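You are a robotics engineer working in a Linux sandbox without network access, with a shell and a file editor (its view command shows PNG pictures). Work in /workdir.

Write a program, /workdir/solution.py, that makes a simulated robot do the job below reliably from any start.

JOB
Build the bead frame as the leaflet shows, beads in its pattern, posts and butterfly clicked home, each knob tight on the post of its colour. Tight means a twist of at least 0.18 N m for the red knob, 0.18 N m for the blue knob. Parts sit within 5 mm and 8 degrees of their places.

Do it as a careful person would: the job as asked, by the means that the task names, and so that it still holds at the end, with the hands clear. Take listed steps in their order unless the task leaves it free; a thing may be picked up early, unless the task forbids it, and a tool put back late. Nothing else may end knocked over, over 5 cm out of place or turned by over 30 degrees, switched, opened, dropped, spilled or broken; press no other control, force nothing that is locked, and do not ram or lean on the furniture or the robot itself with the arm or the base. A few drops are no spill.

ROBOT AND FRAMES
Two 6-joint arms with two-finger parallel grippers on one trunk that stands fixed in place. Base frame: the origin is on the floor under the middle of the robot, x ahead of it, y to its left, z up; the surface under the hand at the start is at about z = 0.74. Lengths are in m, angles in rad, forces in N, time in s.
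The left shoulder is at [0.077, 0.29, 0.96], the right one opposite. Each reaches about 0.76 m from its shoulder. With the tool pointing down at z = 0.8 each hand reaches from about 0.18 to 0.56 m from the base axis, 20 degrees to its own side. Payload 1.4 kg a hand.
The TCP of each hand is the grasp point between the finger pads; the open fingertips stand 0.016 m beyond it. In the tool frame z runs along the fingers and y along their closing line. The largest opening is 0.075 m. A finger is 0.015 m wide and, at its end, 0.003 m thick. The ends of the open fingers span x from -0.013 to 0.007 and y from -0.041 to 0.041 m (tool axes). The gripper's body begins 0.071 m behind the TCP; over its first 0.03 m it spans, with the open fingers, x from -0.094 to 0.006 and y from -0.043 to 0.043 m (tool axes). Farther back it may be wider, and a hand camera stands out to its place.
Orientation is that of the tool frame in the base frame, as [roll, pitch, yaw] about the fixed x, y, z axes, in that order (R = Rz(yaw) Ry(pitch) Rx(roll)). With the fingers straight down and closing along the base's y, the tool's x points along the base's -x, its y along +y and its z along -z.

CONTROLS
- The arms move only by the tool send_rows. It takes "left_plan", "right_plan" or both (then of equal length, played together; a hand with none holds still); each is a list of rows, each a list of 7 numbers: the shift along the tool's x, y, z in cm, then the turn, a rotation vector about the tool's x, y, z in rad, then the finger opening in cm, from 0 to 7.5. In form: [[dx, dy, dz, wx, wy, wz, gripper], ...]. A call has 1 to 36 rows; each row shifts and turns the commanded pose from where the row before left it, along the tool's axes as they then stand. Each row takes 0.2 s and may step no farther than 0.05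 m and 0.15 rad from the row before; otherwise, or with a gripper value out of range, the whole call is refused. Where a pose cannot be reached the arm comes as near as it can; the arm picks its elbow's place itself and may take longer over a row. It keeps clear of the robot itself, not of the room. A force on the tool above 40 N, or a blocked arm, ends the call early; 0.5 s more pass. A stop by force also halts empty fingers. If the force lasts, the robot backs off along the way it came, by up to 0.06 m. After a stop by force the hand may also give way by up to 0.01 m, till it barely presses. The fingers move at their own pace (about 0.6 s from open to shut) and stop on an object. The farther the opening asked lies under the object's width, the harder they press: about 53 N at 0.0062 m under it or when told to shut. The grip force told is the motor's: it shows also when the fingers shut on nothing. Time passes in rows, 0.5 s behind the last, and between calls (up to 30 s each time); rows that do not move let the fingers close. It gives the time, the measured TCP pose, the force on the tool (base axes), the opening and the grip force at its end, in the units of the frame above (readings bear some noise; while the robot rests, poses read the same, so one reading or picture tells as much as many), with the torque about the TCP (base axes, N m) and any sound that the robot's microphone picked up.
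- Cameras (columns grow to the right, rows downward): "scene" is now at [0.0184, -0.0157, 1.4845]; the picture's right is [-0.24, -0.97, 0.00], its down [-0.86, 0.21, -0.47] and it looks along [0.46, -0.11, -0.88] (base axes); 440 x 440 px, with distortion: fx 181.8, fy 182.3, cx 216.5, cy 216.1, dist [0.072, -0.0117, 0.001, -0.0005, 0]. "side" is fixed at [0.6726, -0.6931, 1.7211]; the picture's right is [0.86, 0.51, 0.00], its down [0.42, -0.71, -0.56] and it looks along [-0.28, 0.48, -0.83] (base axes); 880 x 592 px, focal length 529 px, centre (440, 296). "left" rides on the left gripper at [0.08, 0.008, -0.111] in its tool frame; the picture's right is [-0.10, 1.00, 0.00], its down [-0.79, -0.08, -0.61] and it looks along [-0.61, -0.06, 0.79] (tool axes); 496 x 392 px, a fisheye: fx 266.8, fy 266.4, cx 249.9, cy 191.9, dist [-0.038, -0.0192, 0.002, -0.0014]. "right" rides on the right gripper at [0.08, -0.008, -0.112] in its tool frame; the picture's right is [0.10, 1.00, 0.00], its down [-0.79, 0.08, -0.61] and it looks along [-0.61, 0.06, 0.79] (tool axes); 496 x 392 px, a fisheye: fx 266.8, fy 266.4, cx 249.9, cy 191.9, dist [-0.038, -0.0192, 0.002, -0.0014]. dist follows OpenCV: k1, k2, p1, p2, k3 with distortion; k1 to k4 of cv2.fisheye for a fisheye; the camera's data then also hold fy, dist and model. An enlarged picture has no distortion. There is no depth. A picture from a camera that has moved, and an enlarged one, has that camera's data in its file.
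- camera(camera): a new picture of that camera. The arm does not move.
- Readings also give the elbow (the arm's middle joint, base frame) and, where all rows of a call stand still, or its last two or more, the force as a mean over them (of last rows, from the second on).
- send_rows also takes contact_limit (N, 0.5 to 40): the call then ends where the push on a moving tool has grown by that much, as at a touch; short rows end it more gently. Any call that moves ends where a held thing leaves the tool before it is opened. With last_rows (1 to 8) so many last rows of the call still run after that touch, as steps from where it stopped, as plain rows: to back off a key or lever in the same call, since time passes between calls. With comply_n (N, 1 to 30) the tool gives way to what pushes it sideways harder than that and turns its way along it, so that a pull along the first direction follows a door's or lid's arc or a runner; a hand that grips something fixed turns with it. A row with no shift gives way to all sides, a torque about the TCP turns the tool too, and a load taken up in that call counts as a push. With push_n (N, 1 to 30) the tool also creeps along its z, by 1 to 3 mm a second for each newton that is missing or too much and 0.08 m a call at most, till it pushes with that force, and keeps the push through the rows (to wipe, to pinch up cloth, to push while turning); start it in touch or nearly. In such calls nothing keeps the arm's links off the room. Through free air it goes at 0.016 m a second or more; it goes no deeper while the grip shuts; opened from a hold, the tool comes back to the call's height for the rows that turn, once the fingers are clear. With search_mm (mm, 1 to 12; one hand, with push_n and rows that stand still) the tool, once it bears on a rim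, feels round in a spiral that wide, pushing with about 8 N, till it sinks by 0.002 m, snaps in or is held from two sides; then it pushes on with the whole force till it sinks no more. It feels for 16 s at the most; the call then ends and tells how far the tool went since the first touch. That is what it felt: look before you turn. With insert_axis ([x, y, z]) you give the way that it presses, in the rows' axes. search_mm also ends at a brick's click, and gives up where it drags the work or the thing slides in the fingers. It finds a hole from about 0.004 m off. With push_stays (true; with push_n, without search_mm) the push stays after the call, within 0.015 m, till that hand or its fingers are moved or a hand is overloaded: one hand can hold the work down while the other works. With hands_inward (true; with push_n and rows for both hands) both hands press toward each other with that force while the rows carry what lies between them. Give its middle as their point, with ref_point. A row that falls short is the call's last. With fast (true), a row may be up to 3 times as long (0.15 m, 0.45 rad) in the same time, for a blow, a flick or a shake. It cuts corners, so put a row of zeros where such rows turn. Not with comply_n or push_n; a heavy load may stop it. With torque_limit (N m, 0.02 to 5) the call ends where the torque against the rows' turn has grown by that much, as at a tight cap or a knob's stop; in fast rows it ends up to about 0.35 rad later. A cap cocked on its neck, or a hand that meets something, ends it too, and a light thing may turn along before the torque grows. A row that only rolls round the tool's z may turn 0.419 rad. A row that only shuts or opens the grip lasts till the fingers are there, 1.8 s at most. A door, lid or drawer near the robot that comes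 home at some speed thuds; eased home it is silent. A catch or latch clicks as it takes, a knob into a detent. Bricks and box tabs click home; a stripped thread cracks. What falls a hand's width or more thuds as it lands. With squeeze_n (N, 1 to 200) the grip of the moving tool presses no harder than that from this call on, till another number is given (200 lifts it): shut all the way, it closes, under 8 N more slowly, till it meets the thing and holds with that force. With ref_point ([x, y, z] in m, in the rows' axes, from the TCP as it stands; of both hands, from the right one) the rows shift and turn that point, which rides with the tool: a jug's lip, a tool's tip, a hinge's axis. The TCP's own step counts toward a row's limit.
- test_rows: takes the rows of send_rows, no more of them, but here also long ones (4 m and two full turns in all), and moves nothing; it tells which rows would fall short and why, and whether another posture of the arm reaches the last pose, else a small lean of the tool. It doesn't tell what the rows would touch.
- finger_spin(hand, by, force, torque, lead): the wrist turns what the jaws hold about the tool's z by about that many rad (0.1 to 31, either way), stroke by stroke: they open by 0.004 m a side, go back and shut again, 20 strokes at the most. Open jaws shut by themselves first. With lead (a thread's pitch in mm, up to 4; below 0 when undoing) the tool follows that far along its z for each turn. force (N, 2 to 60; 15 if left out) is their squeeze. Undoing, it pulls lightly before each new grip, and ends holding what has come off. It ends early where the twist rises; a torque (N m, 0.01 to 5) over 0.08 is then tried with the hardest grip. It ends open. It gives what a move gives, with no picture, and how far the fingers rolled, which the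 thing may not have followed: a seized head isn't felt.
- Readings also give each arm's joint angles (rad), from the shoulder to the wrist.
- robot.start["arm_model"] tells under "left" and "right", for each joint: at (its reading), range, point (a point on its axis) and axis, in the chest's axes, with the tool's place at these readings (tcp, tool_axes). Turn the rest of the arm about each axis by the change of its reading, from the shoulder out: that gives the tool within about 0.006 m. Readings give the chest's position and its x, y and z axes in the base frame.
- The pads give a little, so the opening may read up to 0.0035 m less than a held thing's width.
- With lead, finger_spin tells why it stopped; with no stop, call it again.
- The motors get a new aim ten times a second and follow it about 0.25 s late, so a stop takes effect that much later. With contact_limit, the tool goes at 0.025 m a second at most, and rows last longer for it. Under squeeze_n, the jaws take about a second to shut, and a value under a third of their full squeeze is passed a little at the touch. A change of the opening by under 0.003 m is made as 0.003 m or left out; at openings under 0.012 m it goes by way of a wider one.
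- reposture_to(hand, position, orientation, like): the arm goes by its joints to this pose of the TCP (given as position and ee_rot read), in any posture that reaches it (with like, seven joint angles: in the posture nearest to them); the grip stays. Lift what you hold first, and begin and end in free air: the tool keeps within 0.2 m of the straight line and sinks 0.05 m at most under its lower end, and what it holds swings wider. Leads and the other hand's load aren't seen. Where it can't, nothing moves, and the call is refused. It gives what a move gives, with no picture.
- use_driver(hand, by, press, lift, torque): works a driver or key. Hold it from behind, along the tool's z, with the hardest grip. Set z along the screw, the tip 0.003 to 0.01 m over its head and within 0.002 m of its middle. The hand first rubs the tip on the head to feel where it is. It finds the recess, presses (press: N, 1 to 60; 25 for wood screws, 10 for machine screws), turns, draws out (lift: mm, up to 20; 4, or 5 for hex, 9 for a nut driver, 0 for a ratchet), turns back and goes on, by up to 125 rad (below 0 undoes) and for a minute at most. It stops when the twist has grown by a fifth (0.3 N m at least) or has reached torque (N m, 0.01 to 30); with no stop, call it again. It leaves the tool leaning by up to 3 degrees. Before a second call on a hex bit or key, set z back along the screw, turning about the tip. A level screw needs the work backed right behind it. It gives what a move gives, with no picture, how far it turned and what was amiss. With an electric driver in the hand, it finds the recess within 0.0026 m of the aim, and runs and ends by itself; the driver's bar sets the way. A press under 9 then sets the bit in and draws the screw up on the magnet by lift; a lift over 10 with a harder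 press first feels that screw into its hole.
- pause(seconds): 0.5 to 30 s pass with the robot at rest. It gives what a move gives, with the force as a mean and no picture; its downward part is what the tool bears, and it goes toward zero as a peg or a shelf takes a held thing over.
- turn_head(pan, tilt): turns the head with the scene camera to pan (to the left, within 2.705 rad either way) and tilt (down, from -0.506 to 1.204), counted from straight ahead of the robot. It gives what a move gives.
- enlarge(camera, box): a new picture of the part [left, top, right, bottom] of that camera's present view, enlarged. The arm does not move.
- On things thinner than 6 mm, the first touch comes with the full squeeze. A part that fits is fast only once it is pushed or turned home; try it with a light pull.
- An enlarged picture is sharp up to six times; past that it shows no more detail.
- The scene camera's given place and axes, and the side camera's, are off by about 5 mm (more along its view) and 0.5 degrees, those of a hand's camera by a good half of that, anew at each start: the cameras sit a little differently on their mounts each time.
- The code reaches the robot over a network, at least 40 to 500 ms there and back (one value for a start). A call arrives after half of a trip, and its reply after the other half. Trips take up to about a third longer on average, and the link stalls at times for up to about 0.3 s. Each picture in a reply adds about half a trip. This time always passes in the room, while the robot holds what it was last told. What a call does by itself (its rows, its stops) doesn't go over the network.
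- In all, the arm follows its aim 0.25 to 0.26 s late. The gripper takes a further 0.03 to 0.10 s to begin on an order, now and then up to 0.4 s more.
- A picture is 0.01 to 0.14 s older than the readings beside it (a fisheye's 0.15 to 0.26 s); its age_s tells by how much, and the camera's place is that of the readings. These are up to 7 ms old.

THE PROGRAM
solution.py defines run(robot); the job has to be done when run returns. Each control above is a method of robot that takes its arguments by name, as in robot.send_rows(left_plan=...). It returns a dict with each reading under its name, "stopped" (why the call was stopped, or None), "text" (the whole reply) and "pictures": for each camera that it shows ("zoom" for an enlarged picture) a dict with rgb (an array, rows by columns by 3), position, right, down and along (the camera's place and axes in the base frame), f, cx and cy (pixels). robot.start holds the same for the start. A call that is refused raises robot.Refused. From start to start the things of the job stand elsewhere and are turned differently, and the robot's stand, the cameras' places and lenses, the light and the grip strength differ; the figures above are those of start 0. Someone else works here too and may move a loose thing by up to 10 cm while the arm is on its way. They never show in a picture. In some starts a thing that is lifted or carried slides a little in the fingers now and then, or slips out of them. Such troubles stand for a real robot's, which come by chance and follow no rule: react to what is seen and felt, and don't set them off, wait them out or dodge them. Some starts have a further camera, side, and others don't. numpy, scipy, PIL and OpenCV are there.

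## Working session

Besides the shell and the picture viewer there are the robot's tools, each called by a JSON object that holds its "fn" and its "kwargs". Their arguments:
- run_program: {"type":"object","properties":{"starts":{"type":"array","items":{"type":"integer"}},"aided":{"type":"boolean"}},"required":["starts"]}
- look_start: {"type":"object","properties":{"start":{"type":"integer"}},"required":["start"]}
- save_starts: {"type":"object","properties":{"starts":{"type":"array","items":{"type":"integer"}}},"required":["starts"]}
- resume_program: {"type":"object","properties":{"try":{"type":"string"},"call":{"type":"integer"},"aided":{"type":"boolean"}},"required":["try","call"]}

Start 0 reads:
t: 0.0
left_position: [0.3108, 0.1197, 0.9733]
left_ee_rot: [-3.138, -0.005, 3.137]
left_ft_force: [-0.7, 1.0, 0.1]
left_moment: [-0.01, 0.0, -0.02]
left_width: 0.075
left_finger_force: 0.0
left_joint angles: [0.546, 0.283, 0.0, 1.529, 1.332, 1.566, 0.541]
left_elbow: [0.14, 0.2508, 1.2139]
right_position: [0.275, -0.1895, 1.029]
right_ee_rot: [3.138, 0.002, -3.14]
right_ft_force: [-0.1, -0.9, 0.2]
right_moment: [0.06, -0.01, 0.02]
right_width: 0.075
right_finger_force: 0.1
right_joint angles: [0.401, 0.051, 0.0, 1.58, 1.51, 1.567, 0.398]
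right_elbow: [0.0899, -0.287, 1.2239]
chest position: [-0.0, 0.0, 0.96]
chest axes: [[1.0, -0.0004, 0.0], [0.0004, 1.0, 0.0], [0.0, 0.0, 1.0]]
head pan, tilt: [-0.237, 1.077]
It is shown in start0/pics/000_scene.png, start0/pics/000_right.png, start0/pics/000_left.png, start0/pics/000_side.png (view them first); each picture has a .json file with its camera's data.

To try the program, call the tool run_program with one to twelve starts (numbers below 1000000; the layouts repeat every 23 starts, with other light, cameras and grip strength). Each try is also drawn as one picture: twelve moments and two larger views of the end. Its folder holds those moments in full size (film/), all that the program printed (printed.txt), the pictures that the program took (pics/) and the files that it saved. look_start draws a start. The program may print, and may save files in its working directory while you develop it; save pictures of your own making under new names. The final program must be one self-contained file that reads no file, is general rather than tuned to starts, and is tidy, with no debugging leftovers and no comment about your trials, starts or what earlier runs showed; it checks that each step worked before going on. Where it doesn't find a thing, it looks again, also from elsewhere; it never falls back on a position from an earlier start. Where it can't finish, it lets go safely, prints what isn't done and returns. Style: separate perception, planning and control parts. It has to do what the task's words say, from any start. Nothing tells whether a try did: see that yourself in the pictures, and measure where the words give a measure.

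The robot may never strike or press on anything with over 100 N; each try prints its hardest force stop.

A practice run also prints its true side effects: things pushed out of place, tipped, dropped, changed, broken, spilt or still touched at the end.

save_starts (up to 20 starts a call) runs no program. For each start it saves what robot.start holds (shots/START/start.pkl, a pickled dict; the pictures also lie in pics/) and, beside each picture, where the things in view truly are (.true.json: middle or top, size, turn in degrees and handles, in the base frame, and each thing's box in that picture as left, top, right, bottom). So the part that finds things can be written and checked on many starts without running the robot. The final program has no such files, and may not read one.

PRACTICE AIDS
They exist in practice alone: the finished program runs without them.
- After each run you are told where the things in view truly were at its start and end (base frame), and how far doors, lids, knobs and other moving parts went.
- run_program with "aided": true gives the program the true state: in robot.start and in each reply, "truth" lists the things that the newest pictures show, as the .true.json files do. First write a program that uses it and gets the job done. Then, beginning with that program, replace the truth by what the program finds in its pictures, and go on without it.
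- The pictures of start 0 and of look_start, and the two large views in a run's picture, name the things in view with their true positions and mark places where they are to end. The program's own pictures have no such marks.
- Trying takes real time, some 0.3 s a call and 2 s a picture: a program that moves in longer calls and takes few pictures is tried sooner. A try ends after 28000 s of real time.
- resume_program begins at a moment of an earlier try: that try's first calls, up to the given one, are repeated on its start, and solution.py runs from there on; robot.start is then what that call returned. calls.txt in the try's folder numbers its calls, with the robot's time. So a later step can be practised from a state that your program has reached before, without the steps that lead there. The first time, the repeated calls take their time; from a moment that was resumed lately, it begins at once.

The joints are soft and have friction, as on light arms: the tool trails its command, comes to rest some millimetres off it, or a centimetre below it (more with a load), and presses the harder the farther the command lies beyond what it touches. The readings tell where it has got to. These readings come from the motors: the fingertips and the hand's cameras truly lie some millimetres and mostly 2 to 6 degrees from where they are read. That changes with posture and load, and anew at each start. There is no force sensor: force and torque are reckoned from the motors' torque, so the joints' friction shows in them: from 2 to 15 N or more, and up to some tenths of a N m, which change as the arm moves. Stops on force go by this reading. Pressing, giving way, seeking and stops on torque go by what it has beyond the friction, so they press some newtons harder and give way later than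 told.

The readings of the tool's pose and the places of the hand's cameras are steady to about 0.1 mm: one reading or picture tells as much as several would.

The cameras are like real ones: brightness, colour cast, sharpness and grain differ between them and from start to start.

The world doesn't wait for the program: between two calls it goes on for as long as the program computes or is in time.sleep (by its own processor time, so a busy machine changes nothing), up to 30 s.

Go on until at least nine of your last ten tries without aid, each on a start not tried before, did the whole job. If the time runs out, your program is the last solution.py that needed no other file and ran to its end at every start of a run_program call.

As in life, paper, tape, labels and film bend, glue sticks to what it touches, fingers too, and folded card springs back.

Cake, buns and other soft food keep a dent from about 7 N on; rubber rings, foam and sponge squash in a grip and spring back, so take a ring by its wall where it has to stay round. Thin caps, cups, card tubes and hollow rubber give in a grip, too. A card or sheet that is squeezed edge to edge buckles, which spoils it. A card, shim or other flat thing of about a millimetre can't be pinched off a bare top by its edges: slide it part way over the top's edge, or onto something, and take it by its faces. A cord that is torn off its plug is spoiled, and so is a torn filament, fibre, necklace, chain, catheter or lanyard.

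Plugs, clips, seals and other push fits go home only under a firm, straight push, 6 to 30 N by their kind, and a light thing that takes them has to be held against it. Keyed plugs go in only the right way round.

```bash
cd /workdir; ls -laR . | head -50; cat start0/pics/*.json; nproc; free -g; python3 -c "import cv2, numpy, scipy; print(cv2.__version__, numpy.__version__, scipy.__version__)"; python3 --version
```

```text
.:
total 16
drwxr-xr-x  4 agent agent 4096 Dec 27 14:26 .
drwxr-xr-x 22 root  root  4096 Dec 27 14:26 ..
drwxr-xr-x  2 agent agent 4096 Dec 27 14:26 pics
drwxr-xr-x  3 agent agent 4096 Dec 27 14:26 start0

./pics:
total 8
drwxr-xr-x 2 agent agent 4096 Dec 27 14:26 .
drwxr-xr-x 4 agent agent 4096 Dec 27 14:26 ..

./start0:
total 12
drwxr-xr-x 3 agent agent 4096 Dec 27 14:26 .
drwxr-xr-x 4 agent agent 4096 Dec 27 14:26 ..
drwxr-xr-x 2 agent agent 4096 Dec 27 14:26 pics

./start0/pics:
total 1604
drwxr-xr-x 2 agent agent   4096 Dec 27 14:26 .
drwxr-xr-x 3 agent agent   4096 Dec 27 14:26 ..
-rw-r--r-- 1 agent agent    275 Jan  1  1970 000_left.json
-rw-r--r-- 1 agent agent 284199 Jan  1  1970 000_left.png
-rw-r--r-- 1 agent agent    272 Jan  1  1970 000_right.json
-rw-r--r-- 1 agent agent 273888 Jan  1  1970 000_right.png
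-rw-r--r-- 1 agent agent    276 Jan  1  1970 000_scene.json
-rw-r--r-- 1 agent agent 313161 Jan  1  1970 000_scene.png
-rw-r--r-- 1 agent agent    197 Jan  1  1970 000_side.json
-rw-r--r-- 1 agent agent 739355 Jan  1  1970 000_side.png
{"position": [0.2308, 0.1286, 1.0857], "right": [0.1032, 0.9946, -0.0048], "down": [0.7895, -0.079, 0.6088], "along": [0.6051, -0.0667, -0.7933], "f": 266.8, "cx": 249.9, "cy": 191.9, "fy": 266.4, "dist": [-0.038, -0.0192, 0.002, -0.0014], "model": "fisheye", "age_s": 0.218}{"position": [0.1955, -0.1981, 1.1407], "right": [-0.0999, 0.995, 0.0036], "down": [0.7863, 0.0767, 0.6132], "along": [0.6098, 0.0641, -0.79], "f": 266.8, "cx": 249.9, "cy": 191.9, "fy": 266.4, "dist": [-0.038, -0.0192, 0.002, -0.0014], "model": "fisheye", "age_s": 0.173}{"position": [0.0184, -0.0157, 1.4845], "right": [-0.2361, -0.9717, 0.0], "down": [-0.8555, 0.2078, -0.4742], "along": [0.4608, -0.112, -0.8804], "f": 181.8, "cx": 216.5, "cy": 216.1, "fy": 182.3, "dist": [0.072, -0.0117, 0.001, -0.0005, 0], "model": "radial", "age_s": 0.123}{"position": [0.6726, -0.6931, 1.7211], "right": [0.8598, 0.5107, 0.0], "down": [0.4244, -0.7144, -0.5563], "along": [-0.2841, 0.4783, -0.831], "f": 528.9, "cx": 440.0, "cy": 296.0, "age_s": 0.115}2
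               total        used        free      shared  buff/cache   available
Mem:               3           0           3           0           0           3
Swap:              0           0           0
4.12.0 2.3.5 1.16.1
Python 3.13.15
```

View /workdir/start0/pics/000_scene.png

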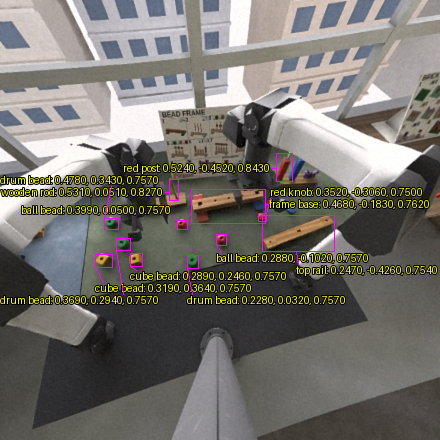

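View /workdir/start0/pics/000_right.png

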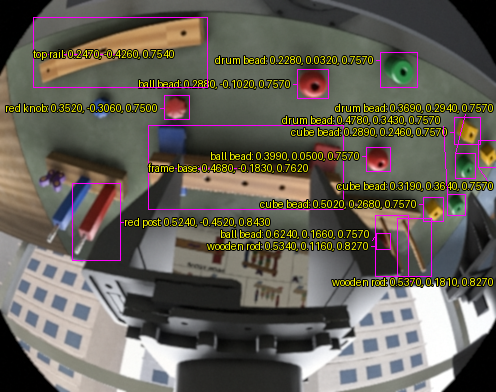

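View /workdir/start0/pics/000_left.png

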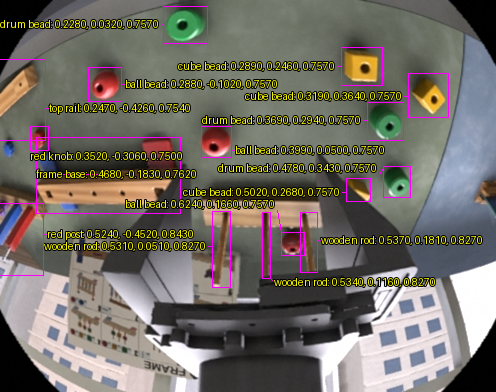

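View /workdir/start0/pics/000_side.png

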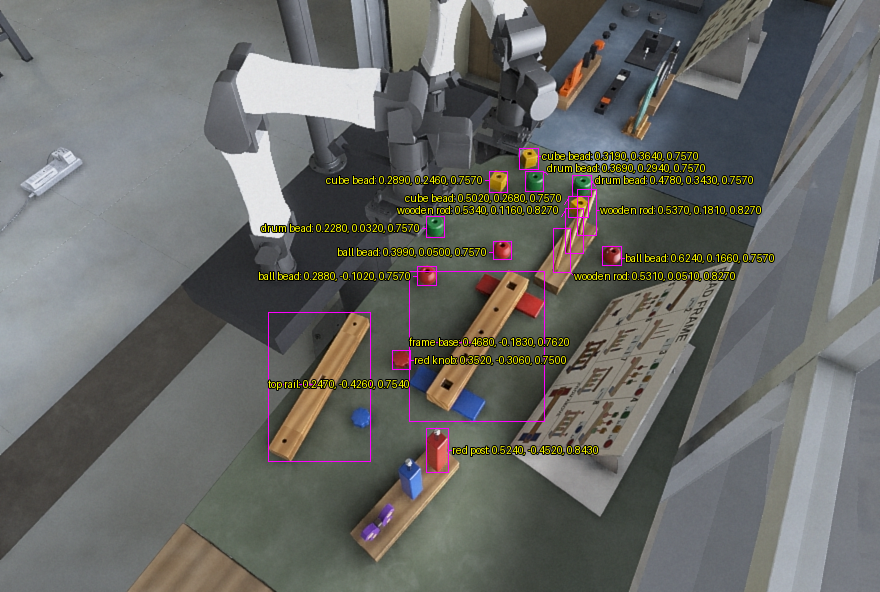

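{"fn": "save_starts", "kwargs": {"starts": [0,1,2,3,4,5,6,7,8,9,10,11]}}

```text
shots/0: start.pkl, pics/000_scene.true.json, pics/000_right.true.json, pics/000_left.true.json, pics/000_side.true.json
shots/1: start.pkl, pics/000_scene.true.json, pics/000_right.true.json, pics/000_left.true.json, pics/000_side.true.json
shots/2: start.pkl, pics/000_scene.true.json, pics/000_right.true.json, pics/000_left.true.json, pics/000_side.true.json
shots/3: start.pkl, pics/000_scene.true.json, pics/000_right.true.json, pics/000_left.true.json, pics/000_side.true.json
shots/4: start.pkl, pics/000_scene.true.json, pics/000_right.true.json, pics/000_left.true.json, pics/000_side.true.json
shots/5: start.pkl, pics/000_scene.true.json, pics/000_right.true.json, pics/000_left.true.json, pics/000_side.true.json
shots/6: start.pkl, pics/000_scene.true.json, pics/000_right.true.json, pics/000_left.true.json, pics/000_side.true.json
shots/7: start.pkl, pics/000_scene.true.json, pics/000_right.true.json, pics/000_left.true.json, pics/000_side.true.json
shots/8: start.pkl, pics/000_scene.true.json, pics/000_right.true.json, pics/000_left.true.json, pics/000_side.true.json
shots/9: start.pkl, pics/000_scene.true.json, pics/000_right.true.json, pics/000_left.true.json, pics/000_side.true.json
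shots/10: start.pkl, pics/000_scene.true.json, pics/000_right.true.json, pics/000_left.true.json, pics/000_side.true.json
shots/11: start.pkl, pics/000_scene.true.json, pics/000_right.true.json, pics/000_left.true.json, pics/000_side.true.json
```

{"fn": "look_start", "kwargs": {"start": 1}}

```text
t: 0.0
left_position: [0.2454, 0.4794, 0.9733]
left_ee_rot: [3.135, 0.0, -3.138]
left_ft_force: [-0.5, -0.2, -0.3]
left_moment: [0.05, 0.02, 0.01]
left_width: 0.075
left_finger_force: 0.0
left_joint angles: [-0.661, 0.068, 0.0, 1.782, 1.286, 1.578, -0.658]
left_elbow: [0.09, 0.323, 1.2229]
right_position: [0.267, -0.0644, 0.9736]
right_ee_rot: [3.14, 0.005, -3.138]
right_ft_force: [0.2, -0.1, 0.2]
right_moment: [0.05, 0.0, 0.0]
right_width: 0.075
right_finger_force: 0.1
right_joint angles: [0.756, 0.272, 0.0, 1.541, 1.323, 1.574, 0.752]
right_elbow: [0.1259, -0.238, 1.2139]
chest position: [-0.0001, -0.0001, 0.9599]
chest axes: [[1.0, -0.0004, 0.0], [0.0004, 1.0, 0.0], [0.0, 0.0, 1.0]]
head pan, tilt: [0.01, 0.951]
pictures: runs/002_start1/pics/000_scene.png, runs/002_start1/pics/000_right.png, runs/002_start1/pics/000_left.png, runs/002_start1/pics/000_side.png
```

```bash
cd /workdir; ls -R shots/0 runs; cat shots/0/pics/000_side.true.json; echo; python3 -c "
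import pickle
d=pickle.load(open('shots/0/start.pkl','rb'))
for k,v in d.items():
    if k=='pictures':
        for c,p in v.items(): print(c,{a:(b if a!='rgb' else b.shape) for a,b in p.items()})
    else: print(k,repr(v))
"
```

```text
runs:
002_start1

runs/002_start1:
pics

runs/002_start1/pics:
000_left.json
000_left.png
000_right.json
000_right.png
000_scene.json
000_scene.png
000_side.json
000_side.png

shots/0:
pics
start.pkl

shots/0/pics:
000_left.json
000_left.png
000_left.true.json
000_right.json
000_right.png
000_right.true.json
000_scene.json
000_scene.png
000_scene.true.json
000_side.json
000_side.png
000_side.true.json
{"time_s": 0.0, "things": [{"name": "frame base", "centre": [0.468, -0.183, 0.762], "size": [0.34, 0.15, 0.044], "yaw": -91.0, "tilt": 0, "foot_top_z": [0.74, 0.784], "box": [409, 271, 544, 421]}, {"name": "wooden rod", "centre": [0.537, 0.181, 0.827], "size": [0.01, 0.01, 0.162], "yaw": 177.0, "tilt": 0, "foot_top_z": [0.746, 0.908], "box": [577, 189, 596, 235]}, {"name": "wooden rod", "centre": [0.534, 0.116, 0.827], "size": [0.01, 0.01, 0.162], "yaw": 177.0, "tilt": 0, "foot_top_z": [0.746, 0.908], "box": [565, 208, 583, 253]}, {"name": "wooden rod", "centre": [0.531, 0.051, 0.827], "size": [0.01, 0.01, 0.162], "yaw": 177.0, "tilt": 0, "foot_top_z": [0.746, 0.908], "box": [553, 228, 570, 272]}, {"name": "ball bead", "centre": [0.288, -0.102, 0.757], "size": [0.043, 0.043, 0.035], "yaw": -140.0, "tilt": 0, "foot_top_z": [0.74, 0.775], "box": [417, 266, 436, 285]}, {"name": "ball bead", "centre": [0.399, 0.05, 0.757], "size": [0.043, 0.043, 0.035], "yaw": -10.0, "tilt": 0, "foot_top_z": [0.74, 0.775], "box": [493, 241, 511, 259]}, {"name": "ball bead", "centre": [0.624, 0.166, 0.757], "size": [0.043, 0.043, 0.035], "yaw": -168.0, "tilt":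 0, "foot_top_z": [0.74, 0.775], "box": [602, 246, 621, 265]}, {"name": "cube bead", "centre": [0.289, 0.246, 0.757], "size": [0.035, 0.035, 0.035], "yaw": -87.0, "tilt": 0, "foot_top_z": [0.74, 0.775], "box": [489, 171, 507, 192]}, {"name": "cube bead", "centre": [0.319, 0.364, 0.757], "size": [0.035, 0.035, 0.035], "yaw": 53.0, "tilt": 0, "foot_top_z": [0.74, 0.775], "box": [519, 148, 538, 169]}, {"name": "cube bead", "centre": [0.502, 0.268, 0.757], "size": [0.035, 0.035, 0.035], "yaw": -24.0, "tilt": 0, "foot_top_z": [0.74, 0.775], "box": [568, 196, 588, 217]}, {"name": "drum bead", "centre": [0.478, 0.343, 0.757], "size": [0.042, 0.042, 0.035], "yaw": -124.0, "tilt": 0, "foot_top_z": [0.74, 0.775], "box": [572, 175, 591, 196]}, {"name": "drum bead", "centre": [0.228, 0.032, 0.757], "size": [0.042, 0.042, 0.035], "yaw": 132.0, "tilt": 0, "foot_top_z": [0.74, 0.775], "box": [426, 216, 444, 237]}, {"name": "drum bead", "centre": [0.369, 0.294, 0.757], "size": [0.042, 0.042, 0.035], "yaw": 169.0, "tilt": 0, "foot_top_z": [0.74, 0.775], "box": [525, 171, 543, 191]}, {"name": "top rail", "centre": [0.247, -0.426, 0.754], "size": [0.316, 0.04, 0.028], "yaw": -82.0, "tilt": 0, "foot_top_z": [0.74, 0.768], "box": [268, 312, 370, 461]}, {"name": "red post", "centre": [0.524, -0.452, 0.843], "size": [0.026, 0.026, 0.189], "yaw": -101.0, "tilt": 0, "foot_top_z": [0.749, 0.938], "box": [426, 428, 448, 472]}, {"name": "red knob", "centre": [0.352, -0.306, 0.75], "size": [0.035, 0.035, 0.021], "yaw": 63.0, "tilt": 0, "foot_top_z": [0.74, 0.761], "box": [392, 350, 410, 369]}]}
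stopped None
text 't: 0.0\nleft_position: [0.3108, 0.1197, 0.9733]\nleft_ee_rot: [-3.138, -0.005, 3.137]\nleft_ft_force: [-0.7, 1.0, 0.1]\nleft_moment: [-0.01, 0.0, -0.02]\nleft_width: 0.075\nleft_finger_force: 0.0\nleft_joint angles: [0.546, 0.283, 0.0, 1.529, 1.332, 1.566, 0.541]\nleft_elbow: [0.14, 0.2508, 1.2139]\nright_position: [0.275, -0.1895, 1.029]\nright_ee_rot: [3.138, 0.002, -3.14]\nright_ft_force: [-0.1, -0.9, 0.2]\nright_moment: [0.06, -0.01, 0.02]\nright_width: 0.075\nright_finger_force: 0.1\nright_joint angles: [0.401, 0.051, 0.0, 1.58, 1.51, 1.567, 0.398]\nright_elbow: [0.0899, -0.287, 1.2239]\nchest position: [-0.0, 0.0, 0.96]\nchest axes: [[1.0, -0.0004, 0.0], [0.0004, 1.0, 0.0], [0.0, 0.0, 1.0]]\nhead pan, tilt: [-0.237, 1.077]'
t 0.0
left_position [0.3108, 0.1197, 0.9733]
left_ee_rot [-3.138, -0.005, 3.137]
left_ft_force [-0.7, 1.0, 0.1]
left_moment [-0.01, 0.0, -0.02]
left_width 0.075
left_finger_force 0.0
left_joint angles [0.546, 0.283, 0.0, 1.529, 1.332, 1.566, 0.541]
left_elbow [0.14, 0.2508, 1.2139]
right_position [0.275, -0.1895, 1.029]
right_ee_rot [3.138, 0.002, -3.14]
right_ft_force [-0.1, -0.9, 0.2]
right_moment [0.06, -0.01, 0.02]
right_width 0.075
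right_finger_force 0.1
right_joint angles [0.401, 0.051, 0.0, 1.58, 1.51, 1.567, 0.398]
right_elbow [0.0899, -0.287, 1.2239]
chest position [-0.0, 0.0, 0.96]
chest axes [[1.0, -0.0004, 0.0], [0.0004, 1.0, 0.0], [0.0, 0.0, 1.0]]
head pan, tilt [-0.237, 1.077]
scene {'position': array([ 0.0184, -0.0157,  1.4845]), 'right': array([-0.2361, -0.9717,  0.    ]), 'down': array([-0.8555,  0.2078, -0.4742]), 'along': array([ 0.4608, -0.112 , -0.8804]), 'f': 181.8, 'cx': 216.5, 'cy': 216.1, 'fy': 182.3, 'dist': array([ 0.072 , -0.0117,  0.001 , -0.0005,  0.    ]), 'model': 'radial', 'age_s': 0.123, 'rgb': (440, 440, 3)}
right {'position': array([ 0.1955, -0.1981,  1.1407]), 'right': array([-0.0999,  0.995 ,  0.0036]), 'down': array([0.7863, 0.0767, 0.6132]), 'along': array([ 0.6098,  0.0641, -0.79  ]), 'f': 266.8, 'cx': 249.9, 'cy': 191.9, 'fy': 266.4, 'dist': array([-0.038 , -0.0192,  0.002 , -0.0014]), 'model': 'fisheye', 'age_s': 0.173, 'rgb': (392, 496, 3)}
left {'position': array([0.2308, 0.1286, 1.0857]), 'right': array([ 0.1032,  0.9946, -0.0048]), 'down': array([ 0.7895, -0.079 ,  0.6088]), 'along': array([ 0.6051, -0.0667, -0.7933]), 'f': 266.8, 'cx': 249.9, 'cy': 191.9, 'fy': 266.4, 'dist': array([-0.038 , -0.0192,  0.002 , -0.0014]), 'model': 'fisheye', 'age_s': 0.218, 'rgb': (392, 496, 3)}
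side {'position': array([ 0.6726, -0.6931,  1.7211]), 'right': array([0.8598, 0.5107, 0.    ]), 'down': array([ 0.4244, -0.7144, -0.5563]), 'along': array([-0.2841,  0.4783, -0.831 ]), 'f': 528.9, 'cx': 440.0, 'cy': 296.0, 'age_s': 0.115, 'rgb': (592, 880, 3)}
arm_model {'left': {'at': [0.54664, 0.28292, 0.0, 1.52891, 1.33151, 1.56486, 0.54123], 'range': [[-2.58309, 3.01942], [-1.53589, 2.05949], [0.0, 0.0], [0.03491, 3.05433], [-1.53589, 1.53589], [0.03491, 3.10669], [-2.05949, 2.05949]], 'point': [[0.06, 0.3, -0.0409], [0.0771, 0.2896, 0.0], [0.0771, 0.2896, 0.0], [0.14, 0.2513, 0.2535], [0.3555, 0.1201, 0.2533], [0.3892, 0.0997, 0.1792], [0.3553, 0.1201, 0.144]], 'axis': [[0.0, 0.0, -1.0], [0.5198, 0.8543, 0.0], [0.0, 0.0, 0.0], [0.5198, 0.8543, 0.0], [0.5198, 0.8543, 0.0], [0.8543, -0.5198, -0.0018], [0.0046, 0.0041, 1.0]], 'slides': [False, False, False, False, False, False, False], 'tcp': [0.3107, 0.1198, 0.0132], 'tool_axes': [[-1.0, 0.0055, 0.0046], [0.0055, 1.0, -0.0041], [-0.0046, -0.0041, -1.0]]}, 'right': {'at': [0.40125, 0.04992, 0.0, 1.579, 1.50988, 1.56748, 0.39863], 'range': [[-2.58309, 3.01942], [-1.53589, 2.05949], [0.0, 0.0], [0.03491, 3.05433], [-1.53589, 1.53589], [0.03491, 3.10669], [-2.05949, 2.05949]], 'point': [[0.06, -0.3, -0.0409], [0.0784, -0.2922, 0.0], [0.0784, -0.2922, 0.0], [0.0905, -0.287, 0.2637], [0.3189, -0.1901, 0.3093], [0.3555, -0.1746, 0.2354], [0.3191, -0.1899, 0.2]], 'axis': [[0.0, 0.0, 1.0], [-0.3906, 0.9206, 0.0], [0.0, 0.0, 0.0], [-0.3906, 0.9206, 0.0], [-0.3906, 0.9206, 0.0], [-0.9206, -0.3906, -0.0026], [0.0011, 0.0041, -1.0]], 'slides': [False, False, False, False, False, False, False], 'tcp': [0.2753, -0.1895, 0.069], 'tool_axes': [[-1.0, -0.0027, -0.0011], [-0.0027, 1.0, 0.0041], [0.0011, 0.0041, -1.0]]}}
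```

View /workdir/runs/002_start1/pics/000_side.png

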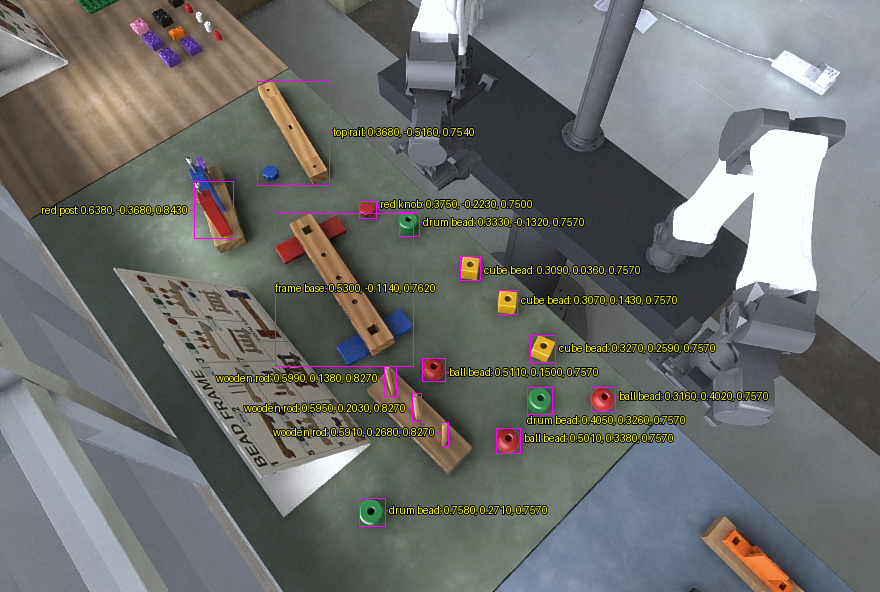

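{"fn": "save_starts", "kwargs": {"starts": [12,13,14,15,16,17,18,19,20,21,22]}}

```text
shots/12: start.pkl, pics/000_scene.true.json, pics/000_right.true.json, pics/000_left.true.json, pics/000_side.true.json
shots/13: start.pkl, pics/000_scene.true.json, pics/000_right.true.json, pics/000_left.true.json, pics/000_side.true.json
shots/14: start.pkl, pics/000_scene.true.json, pics/000_right.true.json, pics/000_left.true.json, pics/000_side.true.json
shots/15: start.pkl, pics/000_scene.true.json, pics/000_right.true.json, pics/000_left.true.json, pics/000_side.true.json
shots/16: start.pkl, pics/000_scene.true.json, pics/000_right.true.json, pics/000_left.true.json, pics/000_side.true.json
shots/17: start.pkl, pics/000_scene.true.json, pics/000_right.true.json, pics/000_left.true.json, pics/000_side.true.json
shots/18: start.pkl, pics/000_scene.true.json, pics/000_right.true.json, pics/000_left.true.json, pics/000_side.true.json
shots/19: start.pkl, pics/000_scene.true.json, pics/000_right.true.json, pics/000_left.true.json, pics/000_side.true.json
shots/20: start.pkl, pics/000_scene.true.json, pics/000_right.true.json, pics/000_left.true.json, pics/000_side.true.json
shots/21: start.pkl, pics/000_scene.true.json, pics/000_right.true.json, pics/000_left.true.json, pics/000_side.true.json
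shots/22: start.pkl, pics/000_scene.true.json, pics/000_right.true.json, pics/000_left.true.json, pics/000_side.true.json
```

```bash
cd /workdir; cat > solution.py <<'EOF'
import numpy as np
def run(robot):
    s = robot.start
    print(s.keys())
    print(s.get('truth'))
    r = robot.reposture_to(hand='right', position=[0.2,-0.45,1.05], orientation=[3.1416,0,3.1416])
    print(r['text'])
    r = robot.reposture_to(hand='left', position=[0.2,0.45,1.05], orientation=[3.1416,0,3.1416])
    print(r['text'])
    r = robot.camera(camera='scene')
    print(r['text'])
    print(r.get('truth'))
    r = robot.enlarge(camera='scene', box=[150,95,270,195])
    print(r['text'])
    print({a:(b if a!='rgb' else b.shape) for a,b in r['pictures']['zoom'].items()})
    r = robot.enlarge(camera='scene', box=[155,100,215,160])
    print({a:(b if a!='rgb' else b.shape) for a,b in r['pictures']['zoom'].items()})
    r = robot.enlarge(camera='scene', box=[205,100,265,160])
    r = robot.enlarge(camera='scene', box=[155,140,215,200])
    r = robot.enlarge(camera='scene', box=[205,140,265,200])
    r = robot.enlarge(camera='scene', box=[80,150,340,300])
    print({a:(b if a!='rgb' else b.shape) for a,b in r['pictures']['zoom'].items()})
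    r = robot.enlarge(camera='side', box=[330,400,490,570])
    print({a:(b if a!='rgb' else b.shape) for a,b in r['pictures']['zoom'].items()})
    r = robot.enlarge(camera='side', box=[260,260,560,470])
    r = robot.enlarge(camera='right', box=[150,100,350,250])
    print({a:(b if a!='rgb' else b.shape) for a,b in r['pictures']['zoom'].items()})
EOF
```

```text
(no output)
```

{"fn": "run_program", "kwargs": {"starts": [0], "aided": true}}

```text
start 0: the program crashed; ended at 0 s after 1 calls; force stops 0; side effects: none; picture: runs/004_start0/film.png
truly, at the start (base frame, m): frame base middle [0.468, -0.183, 0.762], turned -91.0 degrees; wooden rod middle [0.537, 0.181, 0.827], turned 177.0 degrees; wooden rod middle [0.534, 0.116, 0.827], turned 177.0 degrees; wooden rod middle [0.531, 0.051, 0.827], turned 177.0 degrees; ball bead middle [0.288, -0.102, 0.757], turned -140.0 degrees; ball bead middle [0.399, 0.05, 0.757], turned -10.0 degrees; ball bead middle [0.624, 0.166, 0.757], turned -168.0 degrees; cube bead middle [0.289, 0.246, 0.757], turned -87.0 degrees; cube bead middle [0.319, 0.364, 0.757], turned 53.0 degrees; cube bead middle [0.502, 0.268, 0.757], turned -24.0 degrees; drum bead middle [0.478, 0.343, 0.757], turned -124.0 degrees; drum bead middle [0.228, 0.032, 0.757], turned 132.0 degrees; drum bead middle [0.369, 0.294, 0.757], turned 169.0 degrees; top rail middle [0.247, -0.426, 0.754], turned -82.0 degrees; red post middle [0.524, -0.452, 0.843], turned -101.0 degrees; red knob middle [0.352, -0.306, 0.75], turned 63.0 degrees
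truly, at the end (base frame, m): frame base middle [0.468, -0.183, 0.762], turned -91.0 degrees; wooden rod middle [0.537, 0.181, 0.827], turned 177.0 degrees; wooden rod middle [0.534, 0.116, 0.827], turned 177.0 degrees; wooden rod middle [0.531, 0.051, 0.827], turned 177.0 degrees; ball bead middle [0.288, -0.102, 0.757], turned -140.0 degrees; ball bead middle [0.399, 0.05, 0.757], turned -10.0 degrees; ball bead middle [0.624, 0.166, 0.757], turned -168.0 degrees; cube bead middle [0.289, 0.246, 0.757], turned -87.0 degrees; cube bead middle [0.319, 0.364, 0.757], turned 53.0 degrees; cube bead middle [0.502, 0.268, 0.757], turned -24.0 degrees; drum bead middle [0.478, 0.343, 0.757], turned -124.0 degrees; drum bead middle [0.228, 0.032, 0.757], turned 132.0 degrees; drum bead middle [0.369, 0.294, 0.757], turned 169.0 degrees; top rail middle [0.247, -0.426, 0.754], turned -82.0 degrees; red post middle [0.524, -0.452, 0.843], turned -101.0 degrees; red knob middle [0.352, -0.306, 0.75], turned 63.0 degrees
lt': 0, 'foot_top_z': [0.746, 0.908]}, {'name': 'wooden rod', 'centre': [0.531, 0.051, 0.827], 'size': [0.01, 0.01, 0.162], 'yaw': 177.0, 'tilt': 0, 'foot_top_z': [0.746, 0.908]}, {'name': 'ball bead', 'centre': [0.288, -0.102, 0.757], 'size': [0.043, 0.043, 0.035], 'yaw': -140.0, 'tilt': 0, 'foot_top_z': [0.74, 0.775]}, {'name': 'ball bead', 'centre': [0.399, 0.05, 0.757], 'size': [0.043, 0.043, 0.035], 'yaw': -10.0, 'tilt': 0, 'foot_top_z': [0.74, 0.775]}, {'name': 'ball bead', 'centre': [0.624, 0.166, 0.757], 'size': [0.043, 0.043, 0.035], 'yaw': -168.0, 'tilt': 0, 'foot_top_z': [0.74, 0.775]}, {'name': 'cube bead', 'centre': [0.289, 0.246, 0.757], 'size': [0.035, 0.035, 0.035], 'yaw': -87.0, 'tilt': 0, 'foot_top_z': [0.74, 0.775]}, {'name': 'cube bead', 'centre':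 [0.319, 0.364, 0.757], 'size': [0.035, 0.035, 0.035], 'yaw': 53.0, 'tilt': 0, 'foot_top_z': [0.74, 0.775]}, {'name': 'cube bead', 'centre': [0.502, 0.268, 0.757], 'size': [0.035, 0.035, 0.035], 'yaw': -24.0, 'tilt': 0, 'foot_top_z': [0.74, 0.775]}, {'name': 'drum bead', 'centre': [0.478, 0.343, 0.757], 'size': [0.042, 0.042, 0.035], 'yaw': -124.0, 'tilt': 0, 'foot_top_z': [0.74, 0.775]}, {'name': 'drum bead', 'centre': [0.228, 0.032, 0.757], 'size': [0.042, 0.042, 0.035], 'yaw': 132.0, 'tilt': 0, 'foot_top_z': [0.74, 0.775]}, {'name': 'drum bead', 'centre': [0.369, 0.294, 0.757], 'size': [0.042, 0.042, 0.035], 'yaw': 169.0, 'tilt': 0, 'foot_top_z': [0.74, 0.775]}, {'name': 'top rail', 'centre': [0.247, -0.426, 0.754], 'size': [0.316, 0.04, 0.028], 'yaw': -82.0, 'tilt': 0, 'foot_top_z': [0.74, 0.768]}, {'name': 'red post', 'centre': [0.524, -0.452, 0.843], 'size': [0.026, 0.026, 0.189], 'yaw': -101.0, 'tilt': 0, 'foot_top_z': [0.749, 0.938]}, {'name': 'red knob', 'centre': [0.352, -0.306, 0.75], 'size': [0.035, 0.035, 0.021], 'yaw': 63.0, 'tilt': 0, 'foot_top_z': [0.74, 0.761]}]
Traceback (most recent call last):
  File "solution.py", line 6, in run
    r = robot.reposture_to(hand='right', position=[0.2,-0.45,1.05], orientation=[3.1416,0,3.1416])
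Refused: it found no way there; nothing moved
```

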